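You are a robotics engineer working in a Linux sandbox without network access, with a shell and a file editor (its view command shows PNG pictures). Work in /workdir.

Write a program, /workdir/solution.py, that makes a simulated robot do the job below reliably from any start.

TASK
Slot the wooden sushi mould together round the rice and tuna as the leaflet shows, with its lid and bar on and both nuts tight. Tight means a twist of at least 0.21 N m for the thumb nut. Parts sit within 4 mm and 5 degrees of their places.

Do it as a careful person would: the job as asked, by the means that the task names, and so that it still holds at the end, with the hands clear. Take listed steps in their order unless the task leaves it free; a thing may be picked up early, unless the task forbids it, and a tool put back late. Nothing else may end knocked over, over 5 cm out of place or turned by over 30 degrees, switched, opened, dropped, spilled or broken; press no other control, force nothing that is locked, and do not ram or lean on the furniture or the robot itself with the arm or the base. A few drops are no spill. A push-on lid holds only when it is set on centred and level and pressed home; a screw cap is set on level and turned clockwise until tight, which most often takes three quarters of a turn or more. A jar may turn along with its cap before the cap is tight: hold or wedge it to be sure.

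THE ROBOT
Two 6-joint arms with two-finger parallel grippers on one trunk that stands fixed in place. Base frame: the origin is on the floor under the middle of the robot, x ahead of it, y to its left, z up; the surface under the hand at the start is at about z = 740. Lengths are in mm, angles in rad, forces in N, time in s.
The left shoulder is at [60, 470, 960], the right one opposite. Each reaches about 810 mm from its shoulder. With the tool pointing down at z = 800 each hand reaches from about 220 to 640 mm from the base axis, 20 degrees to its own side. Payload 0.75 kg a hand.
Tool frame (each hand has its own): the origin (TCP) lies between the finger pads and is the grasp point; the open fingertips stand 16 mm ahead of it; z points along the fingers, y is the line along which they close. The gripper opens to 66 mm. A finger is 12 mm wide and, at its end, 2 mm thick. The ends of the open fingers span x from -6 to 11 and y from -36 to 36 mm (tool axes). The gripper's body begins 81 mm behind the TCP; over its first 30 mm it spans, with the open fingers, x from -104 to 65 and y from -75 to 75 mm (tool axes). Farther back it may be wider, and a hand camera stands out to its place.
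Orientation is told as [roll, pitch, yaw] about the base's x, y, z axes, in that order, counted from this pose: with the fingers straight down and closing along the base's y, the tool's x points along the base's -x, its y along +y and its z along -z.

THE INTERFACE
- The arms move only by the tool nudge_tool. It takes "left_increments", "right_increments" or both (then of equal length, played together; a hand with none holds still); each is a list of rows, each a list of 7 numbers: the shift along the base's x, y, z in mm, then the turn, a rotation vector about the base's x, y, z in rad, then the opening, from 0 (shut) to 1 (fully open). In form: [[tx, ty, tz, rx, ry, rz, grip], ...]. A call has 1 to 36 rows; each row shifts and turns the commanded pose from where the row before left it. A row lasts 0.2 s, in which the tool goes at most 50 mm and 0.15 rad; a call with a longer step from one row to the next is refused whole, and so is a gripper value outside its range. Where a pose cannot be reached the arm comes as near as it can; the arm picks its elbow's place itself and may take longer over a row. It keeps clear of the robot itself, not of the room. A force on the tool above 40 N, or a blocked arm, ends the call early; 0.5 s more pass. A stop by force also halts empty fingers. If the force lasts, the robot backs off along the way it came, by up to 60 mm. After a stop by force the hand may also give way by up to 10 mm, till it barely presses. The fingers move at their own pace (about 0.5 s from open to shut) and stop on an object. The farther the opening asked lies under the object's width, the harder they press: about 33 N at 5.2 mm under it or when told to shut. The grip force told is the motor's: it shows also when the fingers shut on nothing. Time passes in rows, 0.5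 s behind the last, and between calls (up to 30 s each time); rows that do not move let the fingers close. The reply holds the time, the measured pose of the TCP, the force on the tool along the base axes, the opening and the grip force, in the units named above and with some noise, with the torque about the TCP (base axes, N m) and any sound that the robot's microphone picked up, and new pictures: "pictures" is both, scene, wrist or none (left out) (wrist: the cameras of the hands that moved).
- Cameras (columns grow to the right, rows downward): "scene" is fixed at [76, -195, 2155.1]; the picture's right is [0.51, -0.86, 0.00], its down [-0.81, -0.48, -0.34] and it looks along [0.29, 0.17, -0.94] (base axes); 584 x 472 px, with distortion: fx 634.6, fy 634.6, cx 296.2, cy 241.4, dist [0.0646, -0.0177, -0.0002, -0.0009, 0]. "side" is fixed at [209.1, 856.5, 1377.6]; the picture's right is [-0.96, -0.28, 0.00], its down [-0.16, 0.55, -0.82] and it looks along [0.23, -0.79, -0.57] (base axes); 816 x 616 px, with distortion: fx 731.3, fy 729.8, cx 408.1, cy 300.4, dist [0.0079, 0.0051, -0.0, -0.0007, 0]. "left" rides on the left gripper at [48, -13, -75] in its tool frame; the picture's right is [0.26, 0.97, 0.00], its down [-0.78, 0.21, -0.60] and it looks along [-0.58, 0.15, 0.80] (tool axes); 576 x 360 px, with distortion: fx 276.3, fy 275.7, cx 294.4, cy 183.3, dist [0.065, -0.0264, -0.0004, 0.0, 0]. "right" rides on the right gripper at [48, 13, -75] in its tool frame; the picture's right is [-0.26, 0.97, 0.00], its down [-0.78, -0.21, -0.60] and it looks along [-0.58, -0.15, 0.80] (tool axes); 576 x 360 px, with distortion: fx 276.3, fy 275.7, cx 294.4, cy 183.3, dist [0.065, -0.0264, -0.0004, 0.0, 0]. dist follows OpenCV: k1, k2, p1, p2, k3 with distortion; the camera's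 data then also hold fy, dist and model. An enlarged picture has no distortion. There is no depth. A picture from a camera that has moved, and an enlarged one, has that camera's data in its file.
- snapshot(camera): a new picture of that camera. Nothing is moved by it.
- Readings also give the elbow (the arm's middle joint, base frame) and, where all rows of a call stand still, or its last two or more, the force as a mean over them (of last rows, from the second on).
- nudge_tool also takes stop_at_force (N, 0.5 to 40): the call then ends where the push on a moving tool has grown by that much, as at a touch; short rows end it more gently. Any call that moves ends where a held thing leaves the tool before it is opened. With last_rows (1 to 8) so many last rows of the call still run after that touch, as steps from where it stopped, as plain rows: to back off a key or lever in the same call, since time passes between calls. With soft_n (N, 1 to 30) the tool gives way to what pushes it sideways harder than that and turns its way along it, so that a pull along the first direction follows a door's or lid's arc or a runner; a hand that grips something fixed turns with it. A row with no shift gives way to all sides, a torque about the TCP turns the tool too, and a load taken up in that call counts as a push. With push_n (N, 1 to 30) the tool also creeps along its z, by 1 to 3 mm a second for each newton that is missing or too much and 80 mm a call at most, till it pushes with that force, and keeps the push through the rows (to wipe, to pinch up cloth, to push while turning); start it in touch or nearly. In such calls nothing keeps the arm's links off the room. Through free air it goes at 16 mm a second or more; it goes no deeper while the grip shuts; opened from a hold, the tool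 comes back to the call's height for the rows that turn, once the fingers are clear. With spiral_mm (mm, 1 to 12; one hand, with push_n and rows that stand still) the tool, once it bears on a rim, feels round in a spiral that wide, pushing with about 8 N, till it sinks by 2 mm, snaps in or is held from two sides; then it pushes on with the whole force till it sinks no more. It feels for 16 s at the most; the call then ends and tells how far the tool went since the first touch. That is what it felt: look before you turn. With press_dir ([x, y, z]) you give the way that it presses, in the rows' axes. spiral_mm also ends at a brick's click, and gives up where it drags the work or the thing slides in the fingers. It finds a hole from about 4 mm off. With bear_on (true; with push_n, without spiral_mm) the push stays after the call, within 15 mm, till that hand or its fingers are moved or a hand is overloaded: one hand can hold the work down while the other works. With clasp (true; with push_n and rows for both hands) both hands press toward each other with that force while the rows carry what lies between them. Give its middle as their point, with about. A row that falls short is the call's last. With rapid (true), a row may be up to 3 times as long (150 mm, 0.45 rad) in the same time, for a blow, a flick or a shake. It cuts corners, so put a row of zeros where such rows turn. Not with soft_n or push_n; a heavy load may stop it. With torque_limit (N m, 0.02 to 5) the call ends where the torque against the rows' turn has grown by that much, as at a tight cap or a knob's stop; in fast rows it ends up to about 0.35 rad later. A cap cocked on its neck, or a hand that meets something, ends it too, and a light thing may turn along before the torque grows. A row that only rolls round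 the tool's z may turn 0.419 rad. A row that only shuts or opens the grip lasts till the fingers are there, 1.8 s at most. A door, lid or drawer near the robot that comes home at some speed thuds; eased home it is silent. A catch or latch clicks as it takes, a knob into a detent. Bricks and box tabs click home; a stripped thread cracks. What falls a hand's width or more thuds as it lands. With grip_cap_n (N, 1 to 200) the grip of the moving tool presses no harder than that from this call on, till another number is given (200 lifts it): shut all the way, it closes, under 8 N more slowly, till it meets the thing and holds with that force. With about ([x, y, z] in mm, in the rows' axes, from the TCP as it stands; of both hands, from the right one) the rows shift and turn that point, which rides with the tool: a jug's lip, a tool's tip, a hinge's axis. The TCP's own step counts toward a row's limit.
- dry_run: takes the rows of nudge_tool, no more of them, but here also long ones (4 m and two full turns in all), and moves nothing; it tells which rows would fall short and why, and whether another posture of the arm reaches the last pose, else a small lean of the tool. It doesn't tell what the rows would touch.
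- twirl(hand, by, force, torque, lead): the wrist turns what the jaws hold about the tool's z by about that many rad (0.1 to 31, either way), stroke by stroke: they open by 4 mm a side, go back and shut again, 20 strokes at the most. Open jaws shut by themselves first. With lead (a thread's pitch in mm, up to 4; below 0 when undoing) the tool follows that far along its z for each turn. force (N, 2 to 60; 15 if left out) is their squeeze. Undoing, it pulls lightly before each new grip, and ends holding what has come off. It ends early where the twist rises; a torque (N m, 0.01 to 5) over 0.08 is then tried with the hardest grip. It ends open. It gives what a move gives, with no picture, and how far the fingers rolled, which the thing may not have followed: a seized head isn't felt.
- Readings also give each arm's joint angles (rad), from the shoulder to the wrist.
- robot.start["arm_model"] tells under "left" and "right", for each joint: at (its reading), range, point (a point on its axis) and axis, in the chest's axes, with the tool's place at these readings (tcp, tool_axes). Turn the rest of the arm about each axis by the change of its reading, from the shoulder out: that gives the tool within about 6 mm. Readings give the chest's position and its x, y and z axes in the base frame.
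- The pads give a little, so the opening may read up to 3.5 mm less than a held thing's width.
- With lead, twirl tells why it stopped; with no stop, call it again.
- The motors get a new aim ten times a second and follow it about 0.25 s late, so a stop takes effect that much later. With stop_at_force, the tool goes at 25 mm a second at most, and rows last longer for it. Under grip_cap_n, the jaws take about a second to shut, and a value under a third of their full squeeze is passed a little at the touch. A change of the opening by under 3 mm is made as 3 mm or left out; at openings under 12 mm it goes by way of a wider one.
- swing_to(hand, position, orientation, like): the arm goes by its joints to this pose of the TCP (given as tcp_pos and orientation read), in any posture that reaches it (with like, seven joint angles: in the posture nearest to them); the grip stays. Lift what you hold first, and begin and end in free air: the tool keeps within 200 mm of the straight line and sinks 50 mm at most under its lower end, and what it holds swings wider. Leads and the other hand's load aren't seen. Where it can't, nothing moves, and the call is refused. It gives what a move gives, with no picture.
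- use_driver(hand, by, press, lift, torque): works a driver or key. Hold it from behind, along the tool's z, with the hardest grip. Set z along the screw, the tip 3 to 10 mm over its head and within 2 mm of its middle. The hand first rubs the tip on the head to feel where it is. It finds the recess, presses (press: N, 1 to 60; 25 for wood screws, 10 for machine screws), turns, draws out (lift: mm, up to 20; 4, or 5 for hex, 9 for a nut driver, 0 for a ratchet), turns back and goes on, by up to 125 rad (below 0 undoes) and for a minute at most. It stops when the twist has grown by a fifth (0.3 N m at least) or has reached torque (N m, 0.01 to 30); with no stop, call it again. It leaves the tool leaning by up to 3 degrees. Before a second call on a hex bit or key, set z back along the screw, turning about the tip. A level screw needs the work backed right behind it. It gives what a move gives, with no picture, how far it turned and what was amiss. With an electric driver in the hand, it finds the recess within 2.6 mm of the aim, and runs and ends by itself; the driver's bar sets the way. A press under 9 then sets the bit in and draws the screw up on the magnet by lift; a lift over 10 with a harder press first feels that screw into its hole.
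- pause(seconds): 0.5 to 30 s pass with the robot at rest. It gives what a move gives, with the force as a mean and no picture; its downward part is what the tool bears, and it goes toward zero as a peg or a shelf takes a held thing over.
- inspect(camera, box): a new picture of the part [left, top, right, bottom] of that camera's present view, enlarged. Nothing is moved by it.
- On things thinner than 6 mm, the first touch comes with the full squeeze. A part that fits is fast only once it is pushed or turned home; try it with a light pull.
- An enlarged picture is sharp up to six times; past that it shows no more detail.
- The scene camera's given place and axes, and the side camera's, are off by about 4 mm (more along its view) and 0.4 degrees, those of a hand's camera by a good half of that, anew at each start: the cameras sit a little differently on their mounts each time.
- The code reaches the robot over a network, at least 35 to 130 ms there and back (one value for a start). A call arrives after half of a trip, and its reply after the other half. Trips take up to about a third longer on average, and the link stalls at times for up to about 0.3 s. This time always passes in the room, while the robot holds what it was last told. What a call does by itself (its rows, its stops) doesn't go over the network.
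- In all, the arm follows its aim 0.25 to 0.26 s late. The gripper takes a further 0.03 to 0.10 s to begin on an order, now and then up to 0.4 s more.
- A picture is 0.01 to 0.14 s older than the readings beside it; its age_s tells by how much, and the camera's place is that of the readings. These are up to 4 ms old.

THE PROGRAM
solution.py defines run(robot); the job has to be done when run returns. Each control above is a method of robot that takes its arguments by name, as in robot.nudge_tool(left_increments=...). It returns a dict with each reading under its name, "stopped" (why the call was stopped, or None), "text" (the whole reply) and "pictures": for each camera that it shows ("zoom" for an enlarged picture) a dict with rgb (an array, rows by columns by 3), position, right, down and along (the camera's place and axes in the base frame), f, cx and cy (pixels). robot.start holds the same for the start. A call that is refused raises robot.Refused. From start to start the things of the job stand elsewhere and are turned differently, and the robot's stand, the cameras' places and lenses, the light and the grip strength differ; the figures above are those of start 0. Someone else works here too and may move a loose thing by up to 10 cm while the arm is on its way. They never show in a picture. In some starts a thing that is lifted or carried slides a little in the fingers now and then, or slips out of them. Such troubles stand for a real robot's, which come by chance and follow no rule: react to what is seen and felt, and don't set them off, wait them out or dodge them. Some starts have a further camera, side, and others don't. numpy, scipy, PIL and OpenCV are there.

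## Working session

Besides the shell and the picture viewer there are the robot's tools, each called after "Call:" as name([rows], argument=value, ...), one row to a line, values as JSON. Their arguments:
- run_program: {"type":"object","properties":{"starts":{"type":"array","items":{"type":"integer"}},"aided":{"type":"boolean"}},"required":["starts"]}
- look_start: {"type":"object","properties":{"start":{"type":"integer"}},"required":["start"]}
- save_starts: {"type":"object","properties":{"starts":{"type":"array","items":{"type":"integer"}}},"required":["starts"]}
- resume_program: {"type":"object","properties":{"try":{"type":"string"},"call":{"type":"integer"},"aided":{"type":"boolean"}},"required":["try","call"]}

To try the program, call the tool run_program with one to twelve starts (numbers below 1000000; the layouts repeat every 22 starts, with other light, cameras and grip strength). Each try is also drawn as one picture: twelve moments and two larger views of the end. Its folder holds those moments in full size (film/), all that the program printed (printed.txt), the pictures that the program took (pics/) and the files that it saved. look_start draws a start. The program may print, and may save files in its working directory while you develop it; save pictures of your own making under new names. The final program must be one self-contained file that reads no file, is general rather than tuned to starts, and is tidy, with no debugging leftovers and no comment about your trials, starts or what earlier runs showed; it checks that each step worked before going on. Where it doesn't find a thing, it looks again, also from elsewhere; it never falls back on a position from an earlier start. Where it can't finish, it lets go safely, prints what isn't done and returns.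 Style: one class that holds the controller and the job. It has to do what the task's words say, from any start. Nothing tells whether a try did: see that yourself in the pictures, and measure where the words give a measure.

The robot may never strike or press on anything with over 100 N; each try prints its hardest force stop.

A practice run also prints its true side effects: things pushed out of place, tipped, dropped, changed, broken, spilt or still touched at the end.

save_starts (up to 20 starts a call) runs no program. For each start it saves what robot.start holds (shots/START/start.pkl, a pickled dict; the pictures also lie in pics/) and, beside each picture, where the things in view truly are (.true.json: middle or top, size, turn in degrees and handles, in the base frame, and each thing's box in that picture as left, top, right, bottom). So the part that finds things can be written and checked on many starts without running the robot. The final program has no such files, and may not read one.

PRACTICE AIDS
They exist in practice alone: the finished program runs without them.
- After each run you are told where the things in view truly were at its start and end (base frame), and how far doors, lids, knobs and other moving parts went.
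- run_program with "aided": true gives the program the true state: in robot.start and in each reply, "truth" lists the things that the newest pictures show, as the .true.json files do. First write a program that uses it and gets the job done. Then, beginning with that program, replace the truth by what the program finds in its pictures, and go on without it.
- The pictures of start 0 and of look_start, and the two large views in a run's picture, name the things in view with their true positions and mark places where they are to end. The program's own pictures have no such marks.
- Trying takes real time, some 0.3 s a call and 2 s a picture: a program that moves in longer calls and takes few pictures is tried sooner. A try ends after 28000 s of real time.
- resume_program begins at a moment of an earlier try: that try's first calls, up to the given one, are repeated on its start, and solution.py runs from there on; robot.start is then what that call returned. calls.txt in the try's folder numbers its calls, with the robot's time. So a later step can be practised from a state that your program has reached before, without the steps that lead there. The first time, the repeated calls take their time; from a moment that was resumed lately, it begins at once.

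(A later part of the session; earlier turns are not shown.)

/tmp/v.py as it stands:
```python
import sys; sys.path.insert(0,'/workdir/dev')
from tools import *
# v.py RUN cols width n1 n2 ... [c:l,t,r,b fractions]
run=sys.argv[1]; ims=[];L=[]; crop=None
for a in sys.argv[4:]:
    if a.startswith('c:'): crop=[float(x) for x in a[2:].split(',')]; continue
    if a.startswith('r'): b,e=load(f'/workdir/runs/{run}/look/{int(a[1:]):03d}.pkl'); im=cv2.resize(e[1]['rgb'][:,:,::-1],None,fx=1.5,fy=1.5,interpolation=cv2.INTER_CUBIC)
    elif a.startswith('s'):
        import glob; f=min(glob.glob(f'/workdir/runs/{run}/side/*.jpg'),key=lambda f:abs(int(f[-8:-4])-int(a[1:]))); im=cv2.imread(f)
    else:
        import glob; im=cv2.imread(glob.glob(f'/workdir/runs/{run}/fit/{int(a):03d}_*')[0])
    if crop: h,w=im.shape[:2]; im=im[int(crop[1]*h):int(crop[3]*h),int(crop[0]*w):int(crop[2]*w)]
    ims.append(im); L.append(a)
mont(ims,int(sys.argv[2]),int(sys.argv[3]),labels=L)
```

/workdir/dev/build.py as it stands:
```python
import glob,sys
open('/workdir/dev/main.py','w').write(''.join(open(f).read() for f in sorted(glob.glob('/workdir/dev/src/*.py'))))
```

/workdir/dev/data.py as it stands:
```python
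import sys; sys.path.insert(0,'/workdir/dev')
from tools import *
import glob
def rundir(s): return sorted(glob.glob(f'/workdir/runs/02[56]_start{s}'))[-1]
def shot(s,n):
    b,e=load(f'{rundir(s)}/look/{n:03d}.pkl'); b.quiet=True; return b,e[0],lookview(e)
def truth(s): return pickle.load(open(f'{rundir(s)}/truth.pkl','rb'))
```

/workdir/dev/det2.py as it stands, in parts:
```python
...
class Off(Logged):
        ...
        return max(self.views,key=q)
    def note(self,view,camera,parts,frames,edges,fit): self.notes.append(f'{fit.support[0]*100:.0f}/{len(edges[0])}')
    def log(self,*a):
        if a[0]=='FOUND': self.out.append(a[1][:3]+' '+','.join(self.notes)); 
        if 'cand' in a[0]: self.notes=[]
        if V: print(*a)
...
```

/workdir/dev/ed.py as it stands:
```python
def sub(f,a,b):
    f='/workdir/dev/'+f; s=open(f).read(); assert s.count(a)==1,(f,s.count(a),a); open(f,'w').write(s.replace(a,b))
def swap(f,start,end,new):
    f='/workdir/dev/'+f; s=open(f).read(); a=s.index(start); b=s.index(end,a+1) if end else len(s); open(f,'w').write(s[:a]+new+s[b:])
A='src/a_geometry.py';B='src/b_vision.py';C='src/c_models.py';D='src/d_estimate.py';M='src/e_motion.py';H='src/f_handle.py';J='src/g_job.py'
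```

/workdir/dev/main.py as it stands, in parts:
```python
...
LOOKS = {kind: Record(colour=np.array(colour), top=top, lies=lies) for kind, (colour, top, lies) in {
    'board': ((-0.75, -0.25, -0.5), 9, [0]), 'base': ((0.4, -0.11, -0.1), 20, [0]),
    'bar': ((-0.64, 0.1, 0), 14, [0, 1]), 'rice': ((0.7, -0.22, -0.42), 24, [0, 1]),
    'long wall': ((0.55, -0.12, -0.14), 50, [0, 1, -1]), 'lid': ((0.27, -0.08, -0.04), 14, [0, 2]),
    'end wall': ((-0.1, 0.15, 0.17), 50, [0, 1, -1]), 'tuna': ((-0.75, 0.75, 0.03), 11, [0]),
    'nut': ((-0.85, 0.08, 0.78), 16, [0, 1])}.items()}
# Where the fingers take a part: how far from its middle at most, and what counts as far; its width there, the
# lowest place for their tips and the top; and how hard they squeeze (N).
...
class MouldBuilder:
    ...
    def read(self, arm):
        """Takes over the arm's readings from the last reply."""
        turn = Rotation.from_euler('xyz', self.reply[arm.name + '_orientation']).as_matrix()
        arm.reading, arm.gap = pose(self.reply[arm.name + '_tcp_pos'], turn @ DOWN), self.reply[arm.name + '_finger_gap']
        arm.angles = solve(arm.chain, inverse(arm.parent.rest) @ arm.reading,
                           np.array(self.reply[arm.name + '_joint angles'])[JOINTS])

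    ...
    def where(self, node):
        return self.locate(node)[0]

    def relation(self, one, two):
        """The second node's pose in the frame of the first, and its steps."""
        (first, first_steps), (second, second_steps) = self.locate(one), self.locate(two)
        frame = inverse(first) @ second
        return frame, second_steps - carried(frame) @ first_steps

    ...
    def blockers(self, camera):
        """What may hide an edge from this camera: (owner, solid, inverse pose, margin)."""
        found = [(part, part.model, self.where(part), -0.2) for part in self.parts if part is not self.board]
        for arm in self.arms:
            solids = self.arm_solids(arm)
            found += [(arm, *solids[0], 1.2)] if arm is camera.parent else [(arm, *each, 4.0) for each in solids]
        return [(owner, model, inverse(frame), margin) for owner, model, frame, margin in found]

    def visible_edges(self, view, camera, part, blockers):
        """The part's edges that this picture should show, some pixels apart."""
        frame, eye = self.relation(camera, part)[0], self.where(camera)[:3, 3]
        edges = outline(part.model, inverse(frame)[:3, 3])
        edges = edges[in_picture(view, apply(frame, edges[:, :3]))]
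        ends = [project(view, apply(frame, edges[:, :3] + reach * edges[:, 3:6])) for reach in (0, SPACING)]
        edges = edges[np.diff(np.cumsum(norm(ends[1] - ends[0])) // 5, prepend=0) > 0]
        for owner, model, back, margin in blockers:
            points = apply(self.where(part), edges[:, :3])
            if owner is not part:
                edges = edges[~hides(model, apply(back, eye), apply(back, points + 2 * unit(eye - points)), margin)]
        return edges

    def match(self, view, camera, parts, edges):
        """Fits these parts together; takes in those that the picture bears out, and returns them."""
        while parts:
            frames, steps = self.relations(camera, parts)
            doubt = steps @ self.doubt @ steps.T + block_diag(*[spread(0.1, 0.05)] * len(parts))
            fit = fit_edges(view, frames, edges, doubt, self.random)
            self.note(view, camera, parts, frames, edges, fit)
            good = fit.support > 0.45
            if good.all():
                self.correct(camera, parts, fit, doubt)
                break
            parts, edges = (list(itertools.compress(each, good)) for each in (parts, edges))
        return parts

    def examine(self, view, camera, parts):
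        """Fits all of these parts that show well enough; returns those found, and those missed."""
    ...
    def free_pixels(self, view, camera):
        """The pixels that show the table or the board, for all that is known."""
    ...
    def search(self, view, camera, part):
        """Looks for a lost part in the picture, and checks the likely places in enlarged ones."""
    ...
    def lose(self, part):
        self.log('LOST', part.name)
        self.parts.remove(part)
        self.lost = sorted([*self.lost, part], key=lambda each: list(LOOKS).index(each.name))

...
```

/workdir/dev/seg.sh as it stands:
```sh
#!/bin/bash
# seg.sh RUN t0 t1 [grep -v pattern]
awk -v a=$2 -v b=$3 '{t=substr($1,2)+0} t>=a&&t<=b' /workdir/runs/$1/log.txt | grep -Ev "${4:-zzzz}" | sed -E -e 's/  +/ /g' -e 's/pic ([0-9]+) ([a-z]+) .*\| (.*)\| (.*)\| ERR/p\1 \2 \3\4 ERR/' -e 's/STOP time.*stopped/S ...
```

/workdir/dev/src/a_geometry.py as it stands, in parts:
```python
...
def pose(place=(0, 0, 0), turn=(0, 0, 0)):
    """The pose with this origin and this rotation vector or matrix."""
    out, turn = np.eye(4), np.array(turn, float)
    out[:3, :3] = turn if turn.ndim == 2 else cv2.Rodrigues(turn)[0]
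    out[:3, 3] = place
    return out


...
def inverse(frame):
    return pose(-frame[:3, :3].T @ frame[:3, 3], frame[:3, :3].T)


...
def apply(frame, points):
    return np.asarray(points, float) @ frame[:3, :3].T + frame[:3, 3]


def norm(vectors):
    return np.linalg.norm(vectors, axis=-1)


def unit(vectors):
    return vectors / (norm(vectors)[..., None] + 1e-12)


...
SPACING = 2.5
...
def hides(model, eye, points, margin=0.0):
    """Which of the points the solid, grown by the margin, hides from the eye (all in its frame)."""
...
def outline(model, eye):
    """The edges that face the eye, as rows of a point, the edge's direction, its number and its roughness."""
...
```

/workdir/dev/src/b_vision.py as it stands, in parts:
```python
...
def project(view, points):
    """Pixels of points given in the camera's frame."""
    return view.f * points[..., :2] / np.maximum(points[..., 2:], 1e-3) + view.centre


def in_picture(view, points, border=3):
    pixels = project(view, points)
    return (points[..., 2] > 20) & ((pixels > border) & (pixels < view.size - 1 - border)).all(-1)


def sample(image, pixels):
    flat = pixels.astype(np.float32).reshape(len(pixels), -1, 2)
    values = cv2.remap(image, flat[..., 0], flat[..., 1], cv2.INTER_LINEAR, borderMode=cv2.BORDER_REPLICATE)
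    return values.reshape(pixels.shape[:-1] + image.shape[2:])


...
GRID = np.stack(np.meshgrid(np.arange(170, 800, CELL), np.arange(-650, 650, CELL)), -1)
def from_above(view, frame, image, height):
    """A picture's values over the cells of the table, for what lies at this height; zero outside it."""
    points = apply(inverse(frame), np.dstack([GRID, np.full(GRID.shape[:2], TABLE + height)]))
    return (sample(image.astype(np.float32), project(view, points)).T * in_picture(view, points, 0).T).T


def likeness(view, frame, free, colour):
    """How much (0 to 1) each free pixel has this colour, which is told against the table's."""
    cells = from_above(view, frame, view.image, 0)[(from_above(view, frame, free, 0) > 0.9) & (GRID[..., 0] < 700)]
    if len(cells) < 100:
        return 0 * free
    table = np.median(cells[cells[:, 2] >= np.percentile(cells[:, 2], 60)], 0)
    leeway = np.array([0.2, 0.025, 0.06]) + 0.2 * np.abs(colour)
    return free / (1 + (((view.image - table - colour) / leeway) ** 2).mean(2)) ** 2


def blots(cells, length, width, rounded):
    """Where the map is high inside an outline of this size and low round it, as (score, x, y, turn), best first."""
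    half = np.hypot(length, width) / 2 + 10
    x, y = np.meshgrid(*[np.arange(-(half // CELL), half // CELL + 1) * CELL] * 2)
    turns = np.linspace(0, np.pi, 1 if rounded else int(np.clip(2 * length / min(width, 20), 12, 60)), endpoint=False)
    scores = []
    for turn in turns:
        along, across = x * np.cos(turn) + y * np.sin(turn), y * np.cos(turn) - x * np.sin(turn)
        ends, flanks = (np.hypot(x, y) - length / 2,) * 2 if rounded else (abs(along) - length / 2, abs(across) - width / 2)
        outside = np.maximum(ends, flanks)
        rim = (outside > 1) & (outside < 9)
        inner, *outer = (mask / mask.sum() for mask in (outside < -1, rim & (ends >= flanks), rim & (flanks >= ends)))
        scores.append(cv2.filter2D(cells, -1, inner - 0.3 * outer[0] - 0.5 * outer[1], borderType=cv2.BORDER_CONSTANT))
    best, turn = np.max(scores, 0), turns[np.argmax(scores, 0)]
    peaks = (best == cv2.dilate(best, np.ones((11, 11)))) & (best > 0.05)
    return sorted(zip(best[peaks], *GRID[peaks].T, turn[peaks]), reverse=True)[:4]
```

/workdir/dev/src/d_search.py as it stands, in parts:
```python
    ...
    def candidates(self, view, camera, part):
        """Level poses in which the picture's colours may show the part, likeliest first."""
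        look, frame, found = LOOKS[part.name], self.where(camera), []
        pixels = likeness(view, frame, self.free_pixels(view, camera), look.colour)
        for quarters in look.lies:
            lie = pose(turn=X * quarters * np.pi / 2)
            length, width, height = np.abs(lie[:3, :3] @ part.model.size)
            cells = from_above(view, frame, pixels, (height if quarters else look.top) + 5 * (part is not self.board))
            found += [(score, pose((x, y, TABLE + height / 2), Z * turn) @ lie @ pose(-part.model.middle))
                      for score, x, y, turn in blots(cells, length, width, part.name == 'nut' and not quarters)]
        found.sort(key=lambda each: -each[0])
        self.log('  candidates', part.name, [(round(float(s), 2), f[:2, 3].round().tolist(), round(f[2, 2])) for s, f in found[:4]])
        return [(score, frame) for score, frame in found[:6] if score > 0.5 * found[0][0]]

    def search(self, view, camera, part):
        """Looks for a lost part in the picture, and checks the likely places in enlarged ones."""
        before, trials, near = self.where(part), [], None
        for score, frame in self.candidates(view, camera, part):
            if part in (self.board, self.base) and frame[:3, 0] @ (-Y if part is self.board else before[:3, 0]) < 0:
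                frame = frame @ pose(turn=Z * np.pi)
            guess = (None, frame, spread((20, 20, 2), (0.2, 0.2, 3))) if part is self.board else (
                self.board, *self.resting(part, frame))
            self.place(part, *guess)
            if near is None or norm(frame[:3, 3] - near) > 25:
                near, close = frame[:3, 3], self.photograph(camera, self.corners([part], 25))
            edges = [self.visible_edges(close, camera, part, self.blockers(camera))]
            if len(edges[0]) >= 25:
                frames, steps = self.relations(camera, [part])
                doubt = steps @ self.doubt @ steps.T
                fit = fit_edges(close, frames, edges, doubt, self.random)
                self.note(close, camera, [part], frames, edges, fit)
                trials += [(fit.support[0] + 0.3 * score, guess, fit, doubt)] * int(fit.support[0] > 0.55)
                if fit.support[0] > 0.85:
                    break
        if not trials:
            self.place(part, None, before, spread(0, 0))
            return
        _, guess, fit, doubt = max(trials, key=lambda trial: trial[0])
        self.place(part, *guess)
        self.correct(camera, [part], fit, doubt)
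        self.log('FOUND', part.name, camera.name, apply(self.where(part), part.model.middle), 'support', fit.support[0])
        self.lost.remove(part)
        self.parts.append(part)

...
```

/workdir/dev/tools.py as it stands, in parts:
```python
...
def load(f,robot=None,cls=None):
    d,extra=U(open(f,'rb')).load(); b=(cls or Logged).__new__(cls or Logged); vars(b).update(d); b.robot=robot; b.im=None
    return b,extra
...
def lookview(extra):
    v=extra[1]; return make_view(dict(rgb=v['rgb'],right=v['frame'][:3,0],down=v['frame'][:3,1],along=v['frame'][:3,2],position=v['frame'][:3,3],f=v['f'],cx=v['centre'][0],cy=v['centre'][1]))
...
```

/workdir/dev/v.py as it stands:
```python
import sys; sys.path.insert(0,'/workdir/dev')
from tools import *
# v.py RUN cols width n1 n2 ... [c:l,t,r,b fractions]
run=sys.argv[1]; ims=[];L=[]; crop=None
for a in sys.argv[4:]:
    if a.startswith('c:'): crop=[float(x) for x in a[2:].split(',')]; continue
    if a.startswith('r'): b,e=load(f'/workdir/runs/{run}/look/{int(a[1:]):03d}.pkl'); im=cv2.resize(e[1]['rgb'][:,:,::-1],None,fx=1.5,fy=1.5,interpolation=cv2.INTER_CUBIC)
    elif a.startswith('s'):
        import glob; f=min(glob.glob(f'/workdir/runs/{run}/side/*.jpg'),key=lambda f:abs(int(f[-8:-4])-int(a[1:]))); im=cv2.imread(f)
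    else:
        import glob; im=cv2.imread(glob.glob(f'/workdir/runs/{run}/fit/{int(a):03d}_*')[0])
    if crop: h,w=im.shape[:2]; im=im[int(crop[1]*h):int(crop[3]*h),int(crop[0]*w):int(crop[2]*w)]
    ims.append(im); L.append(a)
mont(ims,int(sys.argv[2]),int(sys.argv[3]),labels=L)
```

View /tmp/m.png

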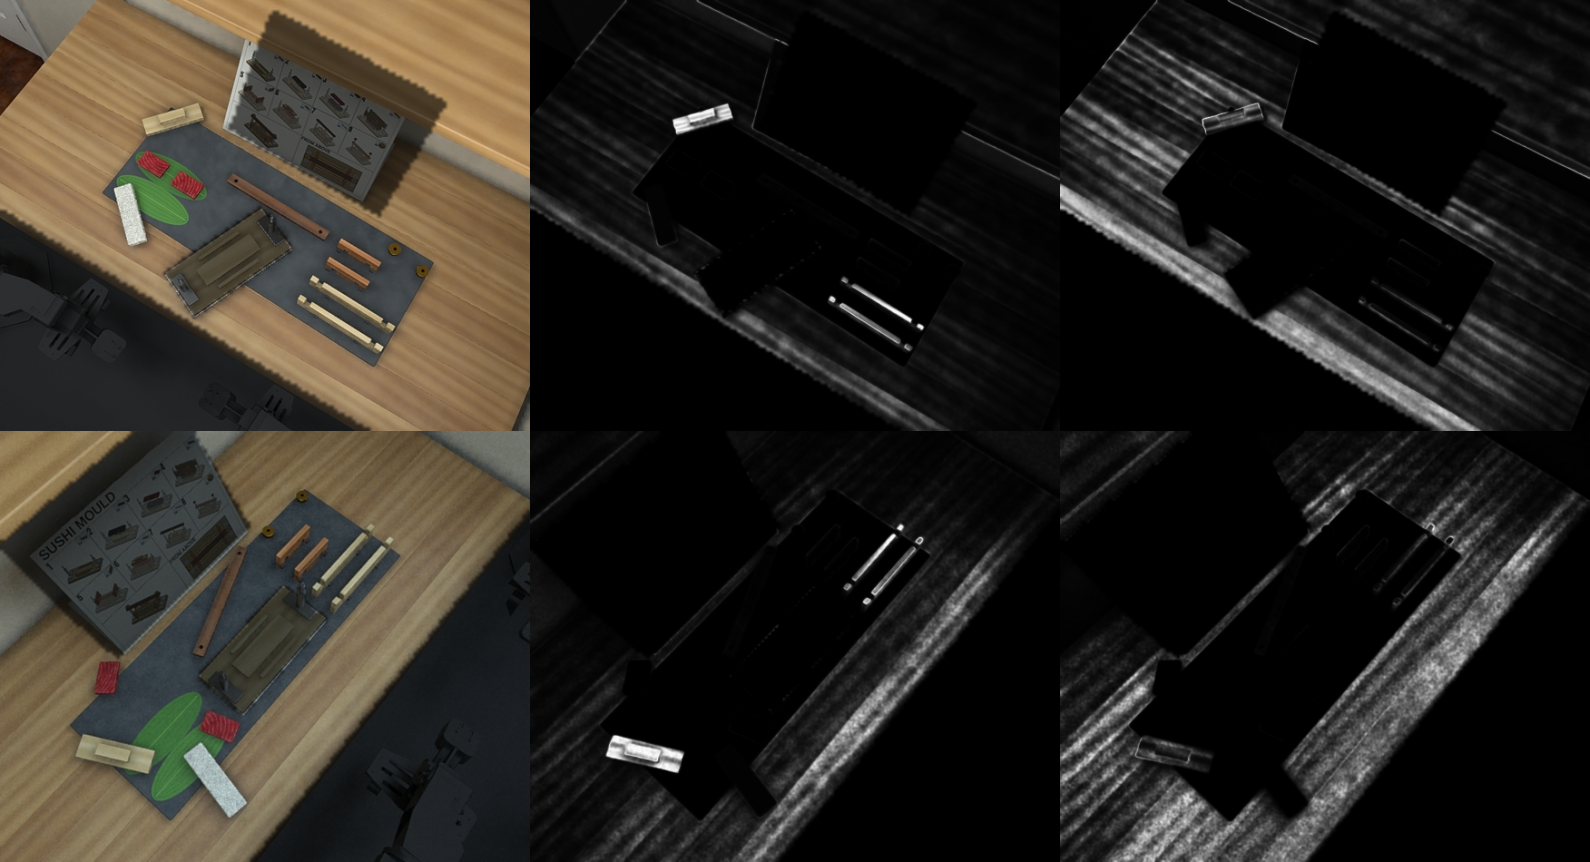

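```bash
cd /workdir/dev; python - <<'E'
from ed import *
sub(B,"    table = np.median(cells[cells[:, 2] >= np.percentile(cells[:, 2], 60)], 0)\n","    table = np.median(cells[cells[:, 2] >= np.percentile(cells[:, 2], 90) - 0.25], 0)\n")
swap(B,"    best, turn = np.max(scores","",'''    best, turn, found = np.max(scores, 0).ravel(), turns[np.argmax(scores, 0)].ravel(), []
    places = GRID.reshape(-1, 2) @ (1, 1j)
    while len(found) < 3 and best.max() > 0.05:
        index = best.argmax()
        found.append((best[index], places[index].real, places[index].imag, turn[index]))
        away = (places - places[index]) * np.exp(-1j * turn[index])
        best[(abs(away.real) < length / 2 + 8) & (abs(away.imag) < width / 2 + 12)] = 0
    return found
''') if 0 else None
s=open('src/b_vision.py').read(); i=s.index("    best, turn = np.max(scores")
open('src/b_vision.py','w').write(s[:i]+'''    best, turn, found = np.max(scores, 0).ravel(), turns[np.argmax(scores, 0)].ravel(), []
    places = GRID.reshape(-1, 2) @ (1, 1j)
    while len(found) < 3 and best.max() > 0.05:
        index = best.argmax()
        found.append((best[index], places[index].real, places[index].imag, turn[index]))
        away = (places - places[index]) * np.exp(-1j * turn[index])
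        best[(abs(away.real) < length / 2 + 8) & (abs(away.imag) < width / 2 + 12)] = 0
    return found
''')
E
python build.py; cat > col.py <<'E'
from data import *
from multiprocessing import Pool
np.set_printoptions(precision=2)
def one(s):
    R=[]; b,_=load(f'{rundir(s)}/state/end.pkl'); b.quiet=True
    for n in (2,8,9,10,12,13,14):
        bb,c,v=shot(s,n); src=bb if n>6 else b; cam=b.scene if n<6 else [a.camera for a in bb.arms if a.name==c][0]
        if n>6: bb.examine(v,cam,bb.parts)
        F=src.where(cam); free=src.free_pixels(v,cam)
        cells = from_above(v, F, v.image, 0)[(from_above(v, F, free, 0) > 0.9) & (GRID[..., 0] < 700)]
        t=np.median(cells[cells[:, 2] >= np.percentile(cells[:, 2], 90) - 0.25], 0); B=src.blockers(cam)
        for p in src.parts:
            m=p.model; u=np.mgrid[-1:1:9j,-1:1:5j].reshape(2,-1).T*m.size[:2]*.35
            if p.name=='nut': u=np.array([[np.cos(a),np.sin(a)] for a in range(12)])*10
            P=apply(src.where(p),np.c_[u,np.full(len(u),LOOKS[p.name].top)]); ok=in_picture(v,apply(inverse(F),P))
            for o,mm,back,mg in B:
                if o is not p: ok&=~hides(mm,apply(back,F[:3,3]),apply(back,P+Z*2),mg)
            if ok.mean()>.6: R.append(((p.name,'s' if n<6 else 'h'),np.median(sample(v.image,project(v,apply(inverse(F),P[ok]))),0)-t))
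    return R
with Pool(2) as p: A=sum(p.map(one,range(22)),[])
for k in sorted({k for k,_ in A}):
    v=np.array([x for kk,x in A if kk==k]); print(k,len(v),np.median(v,0),np.percentile(v,5,0),np.percentile(v,95,0))
E
OMP_NUM_THREADS=1 python col.py
```

```text
('bar', 'h') 39 [-0.63  0.1  -0.05] [-0.71  0.07 -0.09] [-0.5   0.13  0.  ]
('bar', 's') 22 [-0.56  0.09 -0.05] [-0.63  0.07 -0.08] [-0.52  0.11 -0.01]
('base', 'h') 71 [ 0.42 -0.1  -0.14] [ 0.27 -0.13 -0.19] [ 0.55 -0.09 -0.08]
('base', 's') 22 [ 0.47 -0.11 -0.12] [ 0.39 -0.12 -0.15] [ 0.53 -0.1  -0.1 ]
('board', 'h') 2 [-0.74 -0.28 -0.62] [-0.78 -0.28 -0.63] [-0.7  -0.27 -0.62]
('board', 's') 7 [-0.66 -0.27 -0.57] [-0.73 -0.28 -0.57] [-0.61 -0.27 -0.54]
('end wall', 'h') 110 [0.02 0.13 0.13] [-0.28  0.11  0.08] [0.15 0.18 0.19]
('end wall', 's') 44 [-0.07  0.14  0.15] [-0.13  0.13  0.12] [-0.02  0.15  0.18]
('lid', 'h') 40 [ 0.23 -0.09 -0.09] [-0.02 -0.1  -0.14] [ 0.45 -0.07 -0.04]
('lid', 's') 22 [ 0.32 -0.1  -0.07] [ 0.23 -0.11 -0.09] [ 0.4  -0.08 -0.05]
('long wall', 'h') 137 [ 0.62 -0.12 -0.18] [ 0.4  -0.16 -0.25] [ 0.92 -0.1  -0.14]
('long wall', 's') 44 [ 0.5  -0.12 -0.16] [ 0.41 -0.13 -0.19] [ 0.62 -0.11 -0.13]
('nut', 'h') 131 [-0.83  0.05  0.71] [-1.18  0.01  0.33] [-0.44  0.1   0.83]
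('nut', 's') 44 [-1.04  0.07  0.69] [-1.16  0.04  0.54] [-0.49  0.09  0.76]
('rice', 'h') 35 [ 0.71 -0.21 -0.43] [ 0.61 -0.22 -0.48] [ 0.85 -0.18 -0.41]
('rice', 's') 22 [ 0.78 -0.23 -0.44] [ 0.72 -0.24 -0.46] [ 0.85 -0.21 -0.4 ]
('tuna', 'h') 112 [-0.58  0.7  -0.03] [-0.83  0.39 -0.18] [-0.24  0.85  0.03]
('tuna', 's') 44 [-0.71  0.82  0.03] [-0.82  0.71 -0.  ] [-0.61  0.86  0.05]
```

```bash
cd /workdir/dev; python - <<'E'
from ed import *
swap(C,"    'board': ((-0.75","# Where the fingers",'''    'board': ((-0.7, -0.27, -0.57), 9, [0]), 'base': ((0.45, -0.11, -0.13), 20, [0]),
    'bar': ((-0.58, 0.09, -0.05), 14, [0, 1]), 'rice': ((0.75, -0.22, -0.44), 24, [0, 1]),
    'lid': ((0.3, -0.1, -0.08), 14, [0, 2]), 'long wall': ((0.55, -0.12, -0.17), 50, [0, 1, -1]),
    'end wall': ((-0.04, 0.14, 0.14), 50, [0, 1, -1]), 'tuna': ((-0.65, 0.75, 0), 11, [0]),
    'nut': ((-0.85, 0.06, 0.7), 16, [0, 1])}.items()}
''')
S='src/d_search.py'
sub(S,"            found += [(score, pose(","            found += [(score * (0.8 if quarters else 1), pose(")
sub(S,"""                trials += [(fit.support[0] + 0.3 * score, guess, fit, doubt)] * int(fit.support[0] > 0.55)
                if fit.support[0] > 0.85:
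""","""                trials += [(fit.support[0] + score, guess, fit, doubt)] * int(fit.support[0] > 0.52)
                if fit.support[0] > 0.65:
""")
E
python build.py; export OMP_NUM_THREADS=1 OPENBLAS_NUM_THREADS=1; python det2.py | sed -E 's/\/[0-9]+([, ])/\1/g'
```

```text
0 7s boa 68 | bas 65 | bar 73 | ric 89 | lid 76 | lon 71 | lon 79 | end 75 | end 78 | tun 80 | tun 79 | nut 66 | nut 63 LOST[] BAD[]
1 7s boa 71 | bas 58 | bar 75 | ric 78 | lid 75 | lon 77 | lon 68 | end 78 | end 71 | tun 76 | tun 75 | nut 59,58,44,55 | nut 59,59 LOST[] BAD['nut [ 0.  -3.   0.5] yaw-0 tilt15/28']
2 7s boa 69 | bas 57 | bar 75 | ric 80 | lid 65 | lon 69 | lon 70 | end 73 | end 73 | tun 72 | tun 82 | nut 64 LOST['nut'] BAD[]
3 7s boa 66 | bas 62 | bar 78 | ric 83 | lid 64,67 | lon 68 | lon 72 | end 74 | end 67 | tun 73 | tun 78 | nut 74 | nut 66 LOST[] BAD[]
4 7s boa 66 | bas 64 | bar 77 | ric 85 | lid 59,48 | lon 69 | lon 66 | end 74 | end 74 | tun 69 | tun 74 | nut 66 | nut 61 LOST[] BAD['nut [-1.3 -1.6 -0.1] yaw0 tilt4/0']
5 7s boa 67 | bas 63 | bar 71 | ric 85 | lid 62,54 | lon 67 | lon 69 | end 70 | end 71 | tun 66 | tun 80 | nut 66 | nut 61 LOST[] BAD['rice [ 1.3  1.4 -1.2] yaw-1 tilt4/0']
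6 7s boa 69 | bas 58 | bar 79 | ric 85 | lid 72 | lon 75 | lon 75 | end 80 | end 80 | tun 80 | tun 76 | nut 79 | nut 72 LOST[] BAD['nut [ 0.7 -1.1 -0.3] yaw-0 tilt9/0']
7 7s boa 80 | bas 64 | bar 72 | ric 84 | lid 78 | lon 67 | lon 79 | end 76 | end 71 | tun 74 | tun 69 | nut 72 | nut 66 LOST[] BAD[]
8 7s boa 73 | bas 63 | bar 74 | ric 79 | lid 68 | lon 74 | lon 71 | end 78 | end 72 | tun 71 | tun 82 | nut 64,29,62 | nut 65 LOST[] BAD[]
9 7s boa 74 | bas 64 | bar 61,46 | ric 85 | lid 71 | lon 77 | lon 76 | end 81 | end 78 | tun 78 | tun 76 | nut 58,67 | nut 60,49 LOST[] BAD['nut [ 3.9  0.9 -0.3] yaw-0 tilt15/30']
10 7s boa 68 | bas 65 | bar 71 | ric 82 | lid 71 | lon 75 | lon 75 | end 83 | end 80 | tun 80 | nut 69 | nut 69 LOST['tuna'] BAD[]
11 7s boa 64 | bas 65 | bar 79 | ric 85 | lid 68 | lon 70 | lon 69 | end 74 | end 77 | tun 72 | tun 74 | nut 65 | nut 66 LOST[] BAD[]
12 7s boa 66 | bas 61 | bar 72 | ric 85 | lid 59,71 | lon 71 | lon 73 | end 75 | end 72 | tun 73 | tun 67 | nut 62,62 | nut 62 LOST[] BAD['lid [-6.6 -5.6 -0.2] yaw-0 tilt180/0']
13 7s boa 77 | bas 66 | bar 77 | ric 81 | lid 72 | lon 76 | lon 75 | end 78 | end 76 | tun 79 | tun 83 | nut 68 | nut 60,38 LOST[] BAD[]
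14 7s boa 59 | bas 64 | bar 69 | ric 88 | lid 74 | lon 75 | lon 76 | end 76 | end 76 | tun 68 | tun 75 | nut 61,67 | nut 65,31 LOST[] BAD[]
15 7s boa 78 | bas 61 | bar 75 | ric 83 | lid 77 | lon 70 | lon 66 | end 71 | end 77 | tun 85 | tun 71 | nut 62,61 | nut 63 LOST[] BAD[]
16 7s boa 66 | bas 65 | bar 76 | ric 87 | lid 69 | lon 76 | lon 72 | end 72 | end 73 | tun 75 | tun 81 | nut 72 | nut 72 LOST[] BAD[]
17 7s boa 62 | bas 62 | bar 73 | ric 82 | lid 68 | lon 72 | lon 70 | end 74 | end 71 | tun 74 | tun 75 | nut 72 | nut 58 LOST[] BAD['lid [-1.3  1.  -1.3] yaw1 tilt12/21', 'nut [2.2 0.7 0.4] yaw0 tilt10/0']
18 7s boa 77 | bas 68 | bar 82 | ric 85 | lid 71 | lon 79 | lon 70 | end 78 | end 81 | tun 76 | tun 72 | nut 72 | nut 66 LOST[] BAD[]
19 7s boa 72 | bas 68 | bar 65 | ric 87 | lid 70 | lon 63,66 | lon 66 | end 72 | end 72 | tun 72 | tun 73 | nut 57,64,58 | nut 62,59 LOST[] BAD[]
20 7s boa 61 | bas 63,21 | bar 68 | ric 73 | lid 58,49 | lon 63,62 | lon 62 | end 66 | end 71 | tun 81 | tun 70 | nut 57,60 | nut 60 LOST[] BAD['rice [-3.2  0.1 -3.8] yaw1 tilt12/20']
21 7s boa 69 | bas 63 | bar 73 | ric 85 | lid 65 | lon 69 | lon 64 | end 70 | end 73 | tun 84 | tun 86 | nut 62 LOST['nut'] BAD[]
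```

```bash
cd /workdir/dev; export OMP_NUM_THREADS=1; python det2.py 21 2 | grep -E "cand.*nut" | cut -c1-200; cat > det3.py <<'E'
import sys; ARGS=sys.argv[1:]; sys.argv=['x']
from det2 import *
import det2
def one(s):
    cv2.setNumThreads(1); out=[]; T,_=truth(s)
    for n in (8,9,10,12,13,14):
        b,e=load(f'{rundir(s)}/look/{n:03d}.pkl',cls=Off); v=lookview(e); cam=[a.camera for a in b.arms if a.name==e[0]][0]; b.views=[v]; b.notes=[]; b.out=[]; b.lost=[]
        b.examine(v,cam,b.parts)
        for p in list(b.parts):
            if p in (b.board,b.base) or (ARGS and p.name[:3] not in ARGS[0]): continue
            old=b.where(p); st,db,rest=b.state.copy(),b.doubt.copy(),p.rest; vis=len(b.visible_edges(v,cam,p,b.blockers(cam)))
            b.lose(p); b.search(v,cam,p); found=p in b.parts
            if found:
                d=norm(apply(b.where(p),p.model.middle)-apply(old,p.model.middle)); lie=abs(b.where(p)[2,2]-old[2,2])
                out.append((p.name[:3],'ok' if d<6 and lie<.2 else 'BAD',f'{s}:{n} d{d:.0f} lie{b.where(p)[2,2]:.1f} {b.notes}'))
            else:
                out.append((p.name[:3],'miss' if vis>=25 else 'none',f'{s}:{n} {vis}')); b.lost.remove(p); b.parts.append(p)
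            b.state,b.doubt,p.rest,p.parent=st,db,rest,None
    return out
with Pool(2) as p: A=sum(p.map(one,[int(a) for a in ARGS[1:]] or range(22)),[])
import collections; print(sorted(collections.Counter(a[:2] for a in A).items()))
for a in A:
    if a[1]=='BAD' or ARGS[1:]: print(*a)
E
time python det3.py
```

```text
  candidates nut [(0.5, [586.0, -270.0], 1), (0.35, [570.0, -262.0], 0), (0.29, [706.0, -294.0], 1), (0.21, [688.0, -274.0], 0)]
  candidates nut [(0.29, [706.0, -294.0], 1), (0.21, [688.0, -274.0], 0), (0.1, [706.0, -288.0], 0)]
  candidates nut [(0.57, [502.0, -388.0], 1), (0.47, [490.0, -384.0], 0), (0.21, [314.0, -200.0], 0), (0.21, [326.0, -202.0], 1)]
  candidates nut [(0.22, [314.0, -200.0], 0), (0.21, [326.0, -202.0], 1)]
[(('bar', 'BAD'), 20), (('bar', 'miss'), 19), (('bar', 'none'), 52), (('bar', 'ok'), 41), (('end', 'BAD'), 11), (('end', 'miss'), 43), (('end', 'none'), 108), (('end', 'ok'), 102), (('lid', 'BAD'), 5), (('lid', 'miss'), 18), (('lid', 'none'), 72), (('lid', 'ok'), 37), (('lon', 'BAD'), 5), (('lon', 'miss'), 59), (('lon', 'none'), 89), (('lon', 'ok'), 111), (('nut', 'BAD'), 1), (('nut', 'miss'), 6), (('nut', 'none'), 199), (('nut', 'ok'), 58), (('ric', 'BAD'), 11), (('ric', 'miss'), 8), (('ric', 'none'), 97), (('ric', 'ok'), 16), (('tun', 'BAD'), 2), (('tun', 'miss'), 11), (('tun', 'none'), 167), (('tun', 'ok'), 84)]
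bar BAD 0:10 d606 lie1.0 ['54/33', '23/34', '38/83', '34/37', '15/32', '35/35']
bar BAD 0:12 d15 lie1.0 ['62/89', '43/98']
ric BAD 1:8 d705 lie0.0 ['54/26']
bar BAD 1:8 d16 lie1.0 ['54/170', '44/162']
ric BAD 1:12 d644 lie1.0 ['37/28', '40/26', '63/28', '40/32']
bar BAD 1:12 d8 lie-0.0 ['51/97', '55/86']
ric BAD 3:10 d27 lie1.0 ['56/38', '23/64', '25/36', '30/34', '21/35', '41/32']
bar BAD 4:10 d545 lie1.0 ['53/40', '26/37', '32/50', '22/39', '25/39', '44/81']
lon BAD 4:12 d31 lie1.0 ['28/152', '53/82']
lon BAD 6:12 d31 lie1.0 ['34/142', '57/68', '22/155']
bar BAD 6:12 d21 lie1.0 ['70/78']
lid BAD 6:13 d857 lie-1.0 ['28/71', '33/75', '24/93', '27/89', '53/54', '45/61']
lid BAD 6:14 d865 lie-1.0 ['34/136', '35/119', '13/87', '35/102', '53/80', '8/55']
ric BAD 8:9 d25 lie1.0 ['53/63', '45/64']
lid BAD 8:9 d20 lie-1.0 ['42/85', '53/79']
lid BAD 9:9 d11 lie-1.0 ['25/118', '53/70', '22/122', '29/140', '37/87', '18/87']
end BAD 9:10 d196 lie1.0 ['55/30', '54/35', '54/26', '39/26']
end BAD 9:10 d173 lie1.0 ['52/30', '58/35', '55/26', '38/26']
bar BAD 9:12 d24 lie1.0 ['53/101', '37/100', '38/84']
end BAD 9:14 d259 lie0.9 ['56/50', '20/25', '24/36']
bar BAD 9:14 d281 lie-0.4 ['32/64', '31/73', '29/47', '28/127', '21/56', '60/78']
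bar BAD 10:9 d135 lie0.8 ['42/82', '63/113', '40/66', '41/110', '38/88', '38/60']
lon BAD 10:13 d31 lie1.0 ['55/59']
lid BAD 10:14 d787 lie-1.0 ['34/137', '36/124', '36/102', '12/87', '53/82', '12/54']
ric BAD 11:9 d18 lie-0.0 ['36/49', '37/59', '17/51', '17/47', '30/56', '65/25']
ric BAD 11:10 d6 lie1.0 ['70/51']
lon BAD 11:10 d69 lie1.0 ['53/51', '36/128', '30/104']
end BAD 11:10 d177 lie0.9 ['47/27', '44/32', '59/30', '32/27', '27/27']
lon BAD 11:12 d31 lie1.0 ['32/154', '53/71']
bar BAD 11:12 d21 lie1.0 ['59/102', '45/107']
tun BAD 12:9 d6 lie1.0 ['55/44']
ric BAD 12:10 d48 lie1.0 ['54/41', '43/46']
end BAD 12:10 d266 lie1.0 ['53/26', '29/42', '34/25', '26/27']
bar BAD 12:12 d24 lie1.0 ['52/102', '55/94']
end BAD 13:10 d181 lie1.0 ['55/27', '24/34', '20/27', '24/26']
end BAD 13:10 d226 lie1.0 ['55/27', '25/34', '21/27', '26/26']
bar BAD 14:8 d87 lie1.0 ['72/41']
bar BAD 15:8 d23 lie1.0 ['67/80']
ric BAD 15:9 d46 lie1.0 ['55/44', '19/45', '33/58', '20/50', '46/46']
bar BAD 15:13 d29 lie0.0 ['24/106', '48/41', '26/109', '69/35']
end BAD 15:14 d7 lie1.0 ['22/54', '54/25']
bar BAD 16:9 d8 lie-0.0 ['30/115', '37/111', '47/55', '27/117', '21/132', '55/66']
bar BAD 17:12 d9 lie1.0 ['52/98', '45/95']
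nut BAD 17:12 d14 lie0.8 ['53/29', '36/33']
bar BAD 18:12 d29 lie1.0 ['61/87', '42/88']
bar BAD 18:14 d236 lie-0.4 ['26/61', '62/64', '32/70', '25/71', '33/140', '49/135']
ric BAD 19:9 d18 lie1.0 ['35/59', '39/42', '59/25', '40/40', '28/62']
end BAD 19:10 d146 lie0.7 ['45/31', '55/31', '21/36', '25/35', '32/32', '28/30']
bar BAD 19:12 d43 lie1.0 ['58/91', '45/102']
ric BAD 20:9 d45 lie0.0 ['54/36', '20/68', '11/57', '27/40']
end BAD 20:10 d263 lie1.0 ['45/32', '50/30', '53/26', '36/26', '22/26']
end BAD 20:10 d300 lie1.0 ['47/32', '51/30', '56/26', '37/26', '28/26']
tun BAD 20:12 d8 lie1.0 ['71/25']
ric BAD 21:9 d26 lie0.3 ['32/38', '55/35', '27/44', '37/34', '32/25']
bar BAD 21:12 d36 lie1.0 ['54/75', '52/59', '42/76']
real	6m47.277s
user	12m9.776s
sys	0m9.105s
```

```bash
cd /workdir/dev; export OMP_NUM_THREADS=1; python - <<'E'
from ed import *
S='src/d_search.py'
sub(S,"""            edges = [self.visible_edges(close, camera, part, self.blockers(camera))]
            if len(edges[0]) >= 25:
""","""            edges = [self.visible_edges(close, camera, part, self.blockers(camera))]
            whole = outline(part.model, self.relation(part, camera)[0][:3, 3])
            self.log('  trial', score, np.mean(self.in_view(close, camera, part, whole, self.blockers(camera))))
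            if len(edges[0]) >= 20 and self.in_view(close, camera, part, whole, self.blockers(camera)).mean() > 0.0:
""")
swap(D,"    def visible_edges","    def match",'''    def in_view(self, view, camera, part, edges, blockers):
        """Which of these points of the part lie in the picture, with nothing in front of them."""
        points, frame = apply(self.where(part), edges[:, :3]), self.where(camera)
        shown, points = in_picture(view, apply(inverse(frame), points)), points + 2 * unit(frame[:3, 3] - points)
        for owner, model, back, margin in blockers:
            if owner is not part:
                shown[shown] = ~hides(model, apply(back, frame[:3, 3]), apply(back, points[shown]), margin)
        return shown

    def visible_edges(self, view, camera, part, blockers):
        """The part's edges that this picture should show, some pixels apart."""
        frame = self.relation(camera, part)[0]
        edges = outline(part.model, inverse(frame)[:3, 3])
        edges = edges[self.in_view(view, camera, part, edges, blockers)]
        ends = [project(view, apply(frame, edges[:, :3] + reach * edges[:, 3:6])) for reach in (0, SPACING)]
        return edges[np.diff(np.cumsum(norm(ends[1] - ends[0])) // 5, prepend=0) > 0]

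''')
sub('det2.py',"self.notes.append(f'{fit.support[0]*100:.0f}/{len(edges[0])}')","self.notes.append(f'{fit.support[0]*100:.0f}/{len(edges[0])}'); self.trials=getattr(self,'trials',[])+[(*getattr(self,'last',(0,0)),fit.support[0],len(edges[0]))]")
sub('det2.py',"        if 'cand' in a[0]: self.notes=[]","        if 'cand' in a[0]: self.notes=[]; self.trials=[]\n        if 'trial' in a[0]: self.last=a[1:]")
sub('det3.py',"{b.notes}'))","{b.notes}',max([t for t in b.trials if t[2]>.52],key=lambda t:t[0]+t[2])))")
s=open('det3.py').read(); s=s[:s.index('for a in A:')]+"pickle.dump(A,open('/tmp/det3.pkl','wb'))\n"; open('det3.py','w').write(s)
E
python build.py; time python det3.py barriclidlonendtunnut 1 4 6 9 10 11 12 15 18 20 21 2; python - <<'E'
import pickle,numpy as np
np.set_printoptions(precision=2,suppress=True,linewidth=200)
A=pickle.load(open('/tmp/det3.pkl','rb'))
ok=np.array([a[3] for a in A if a[1]=='ok']); print(len(ok)); print(np.percentile(ok,[2,10,25,50],axis=0))
for a in A:
    if a[1]=='BAD' and a[3][1]>.6: print(a[0],a[2][:22],np.array(a[3]))
E
```

```text
[(('bar', 'BAD'), 11), (('bar', 'miss'), 15), (('bar', 'none'), 23), (('bar', 'ok'), 23), (('end', 'BAD'), 7), (('end', 'miss'), 25), (('end', 'none'), 57), (('end', 'ok'), 55), (('lid', 'BAD'), 4), (('lid', 'miss'), 8), (('lid', 'none'), 38), (('lid', 'ok'), 22), (('lon', 'BAD'), 1), (('lon', 'miss'), 37), (('lon', 'none'), 45), (('lon', 'ok'), 61), (('nut', 'BAD'), 1), (('nut', 'miss'), 7), (('nut', 'none'), 97), (('nut', 'ok'), 39), (('ric', 'BAD'), 12), (('ric', 'miss'), 4), (('ric', 'none'), 44), (('ric', 'ok'), 12), (('tun', 'BAD'), 2), (('tun', 'miss'), 4), (('tun', 'none'), 85), (('tun', 'ok'), 53)]
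265
[[ 0.11  0.32  0.54 22.  ]
 [ 0.19  0.54  0.59 25.  ]
 [ 0.33  0.87  0.63 39.  ]
 [ 0.48  1.    0.68 58.  ]]
ric 1:8 d704 lie-0.0 ['35/ [ 0.25  1.    0.65 26.  ]
end 1:10 d279 lie1.0 ['33/ [ 0.1   0.84  0.52 23.  ]
bar 1:12 d14 lie1.0 ['56/9 [ 0.42  0.9   0.56 97.  ]
ric 4:14 d14 lie1.0 ['57/2 [ 0.6   0.91  0.57 21.  ]
bar 6:12 d28 lie1.0 ['70/7 [ 0.31  0.81  0.7  79.  ]
nut 6:12 d12 lie0.8 ['56/2 [ 0.55  1.    0.56 28.  ]
lid 6:14 d865 lie-1.0 ['35 [ 0.09  0.71  0.53 80.  ]
end 9:10 d196 lie1.0 ['53/ [ 0.11  0.96  0.53 30.  ]
end 9:10 d221 lie1.0 ['58/ [ 0.11  0.96  0.58 30.  ]
end 9:14 d223 lie0.9 ['52/ [ 0.09  1.    0.52 50.  ]
bar 9:14 d281 lie-0.4 ['30 [ 0.06  1.    0.58 78.  ]
bar 10:9 d134 lie0.8 ['48/ [  0.06   0.93   0.57 112.  ]
lid 10:14 d790 lie-1.0 ['3 [ 0.09  0.74  0.54 82.  ]
ric 11:10 d7 lie1.0 ['71/5 [ 0.73  0.77  0.71 51.  ]
end 11:10 d177 lie0.9 ['56 [ 0.09  0.8   0.58 30.  ]
end 11:10 d292 lie1.0 ['53 [ 0.1   0.85  0.53 26.  ]
bar 11:12 d19 lie1.0 ['57/ [  0.39   0.85   0.57 102.  ]
ric 12:10 d48 lie1.0 ['53/ [ 0.55  0.66  0.53 41.  ]
ric 12:14 d7 lie1.0 ['68/2 [ 0.59  1.    0.68 23.  ]
bar 15:8 d15 lie1.0 ['70/8 [ 0.38  0.81  0.7  84.  ]
ric 15:9 d47 lie1.0 ['55/4 [ 0.3   0.61  0.55 44.  ]
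bar 18:12 d17 lie1.0 ['65/ [ 0.42  0.89  0.65 87.  ]
bar 18:14 d236 lie-0.4 ['3 [ 0.07  1.    0.63 64.  ]
end 20:10 d301 lie1.0 ['47 [ 0.1   0.86  0.53 27.  ]
tun 20:12 d7 lie1.0 ['68/2 [ 0.16  1.    0.68 25.  ]
bar 20:12 d22 lie1.0 ['53/ [  0.4    0.92   0.53 102.  ]
lon 21:10 d68 lie1.0 ['28/ [ 0.09  0.9   0.54 52.  ]
lid 21:12 d35 lie-1.0 ['64 [ 0.27  1.    0.7  25.  ]
tun 2:12 d18 lie1.0 ['62/2 [ 0.07  0.95  0.62 25.  ]
ric 2:14 d11 lie1.0 ['59/2 [ 0.69  1.    0.59 24.  ]
real	3m28.018s
user	6m45.890s
sys	0m5.320s
```

```bash
cd /workdir; python - <<'E'
import sys; sys.path.insert(0,'dev')
from ed import *
S='src/d_search.py'
sub(S,"""            self.log('  trial', score, np.mean(self.in_view(close, camera, part, whole, self.blockers(camera))))
            if len(edges[0]) >= 20 and self.in_view(close, camera, part, whole, self.blockers(camera)).mean() > 0.0:
""","""            shown = self.in_view(close, camera, part, whole, self.blockers(camera)).mean()
            self.log('  trial', score, shown)
            if len(edges[0]) >= 20 and shown > (0.5 if camera is self.scene else 0.92):
""")
sub(S,"if score > 0.5 * found[0][0]]","if score > max(0.14, 0.5 * found[0][0])]")
sub(S,"int(fit.support[0] > 0.52)","int(fit.support[0] > 0.54)")
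E
grep -n "PLAN nut" runs/024_start12/log.txt runs/024_start0/log.txt | cut -c1-120; t=$(grep "PLAN nut" runs/024_start0/log.txt | head -1 | sed -E 's/\[([0-9]+)\].*/\1/'); bash dev/seg.sh 024_start0 $t $((t+110)) "travel|lower" 150
```

```text
runs/024_start12/log.txt:130:[235] PLAN nut right cost 0.0 direct [ 0.   0.  18.7] pitch 0.0 roll 0
runs/024_start12/log.txt:193:[465] PLAN nut right cost 9.5 DETOUR [ 2.6 -6.3 18.3] pitch 0.45 roll 0
runs/024_start12/log.txt:232:[524] PLAN nut left cost 0.0 direct [ 0.   0.  18.7] pitch 0.0 roll 0
runs/024_start0/log.txt:452:[819] PLAN nut right cost 3.9 direct [ 0.   0.  18.7] pitch 0.0 roll 0
runs/024_start0/log.txt:520:[1216] PLAN nut right cost 6.1 DETOUR [-1.7 -1.7 18.9] pitch 0.15 roll 0
runs/024_start0/log.txt:531:[1251] PLAN nut right cost 6.1 DETOUR [-1.7 -1.7 18.9] pitch 0.15 roll 0
runs/024_start0/log.txt:566:[1302] PLAN nut left cost 1.0 direct [ 0.   0.  18.7] pitch 0.0 roll 0
runs/024_start0/log.txt:578:[1343] PLAN nut left cost 6.8 DETOUR [-4.8  4.8 18.3] pitch 0.45 roll 0
runs/024_start0/log.txt:633:[1400] PLAN nut left cost 0.0 direct [ 0.   0.  18.7] pitch 0.0 roll 0
[819] p174 right bar75/210 bar71/210  ERR[ 0.7 -0.4 0.5] yaw 0.4 tilt 0.2/0
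[819] p175 left bar66/70 bar65/70  ERR[ 0.5 -0.2 0.3] yaw 0.4 tilt 0.1/0
[819] PRESSED bar True [ 0.2 0.6 0.3 -0.2 0.1 0.3]
[819] MARK seat8 call 490
[819] PLAN nut right cost 3.9 direct [ 0. 0. 18.7] pitch 0.0 roll 0
[836] p176 right nut63/62 nut52/62  ERR[1.4 0.4 0.2] yaw 0.0 tilt 0.4/0
[841] p177 right nut64/72 nut57/72  ERR[1.2 0.5 0.2] yaw 0.0 tilt 0.4/0
[844] p178 right nut50/75 nut49/75  ERR[1.2 0.5 0.3] yaw 0.0 tilt 0.4/0
[844] close_in [-0.9 -0. -1. ]
[848] p179 right nut55/75 nut44/75  ERR[1.2 0.5 0.3] yaw 0.0 tilt 0.4/0
[848] close_in [-1.8 -1.6 -2.1]
[852] p180 right nut49/74 nut50/74  ERR[1.2 0.5 0.3] yaw 0.0 tilt 0.4/0
[852] close_in [ 0.2 0.4 -0.1]
[856] p181 right nut41/66 nut53/66  ERR[ 1.3 -0.2 0.9] yaw 0.1 tilt 0.2/1
[856] hold 28.8 [ -0.1 0. -17.7 0.2 0.1 -22.6]
[856] pic 182 right nut41/66 boa74/88 | boa73/88 |
[868] p183 right nut45/66 nut52/66  ERR[ 0.8 -0.8 1.8] yaw -0.0 tilt 0.5/1
[868] pic 184 left bas64/342 lon69/111 end57/44 end70/70 lid48/39 bar66/166 boa83/47 | ERR[ 0.8 -0.8 1.8] yaw -0.0 tilt 0.5/1
[868] hold 28.8 [ -0.1 0. -17.8 0.2 0.1 -22.6]
[871] p185 right nut47/66 nut57/66  ERR[ 0.5 -0.3 1.1] yaw 0.1 tilt 0.1/0
[871] pic 186 left bas64/372 lon65/123 end59/45 end73/77 lid57/45 bar68/181 boa65/51 | ERR[ 0.5 -1.3 2.1] yaw 0.1 tilt 0.1/0
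[871] hold 28.8 [ -0.1 0. -17.8 0.2 0.1 -22.6]
[871] align 0 [0.4 0.3 0.2] [0.5 0.1 0.1]
[876] p187 right nut52/66 nut64/66  ERR[ 1.2 -0.2 1.3] yaw -0.8 tilt 0.4/0
[876] p188 left nut54/15 nut52/15  ERR[ 1.2 -0.2 1.5] yaw -0.8 tilt 0.2/0
[876] hold 28.8 [ -0.2 0. -17.6 0.1 0.4 -22.6]
[876] down [-0.4 -0.6 1.3] [0.4 0.7 1.4]
[881] p189 left nut51/29 nut55/29  ERR[ 1.3 -0.4 0.8] yaw -0.8 tilt 0.9/0
[881] p190 right nut68/70 nut61/70  ERR[1.5 0.4 1. ] yaw -0.8 tilt 0.8/0
[881] RELEASED nut True [ 0.3 -1. 0.9 -0.5 -0.4 0.2]
[881] MARK nuton call 528
[891] p191 left nut52/59 nut48/59  ERR[1.6 0.3 1.3] yaw -0.8 tilt 0.9/0
[891] TRUE [(array([ -5., -126., 59.]), 89.0)] est [-125.7 -1.1 118.2] hand [-126.3 -0. 137.1]
[904] STROKE 0 True q6 2.69 gap 29.3 tw 0.04 -0.03 [0.3, -1.1, 6.4] 12.6
```

```bash
cd /workdir; python dev/v.py 024_start0 4 400 c:0.3,0.1,0.72,0.8 r176 r177 r180 r181 176 177 180 181 r185 r187 r190 r191 185 187 190 191 && echo ok
```

```text
ok
```

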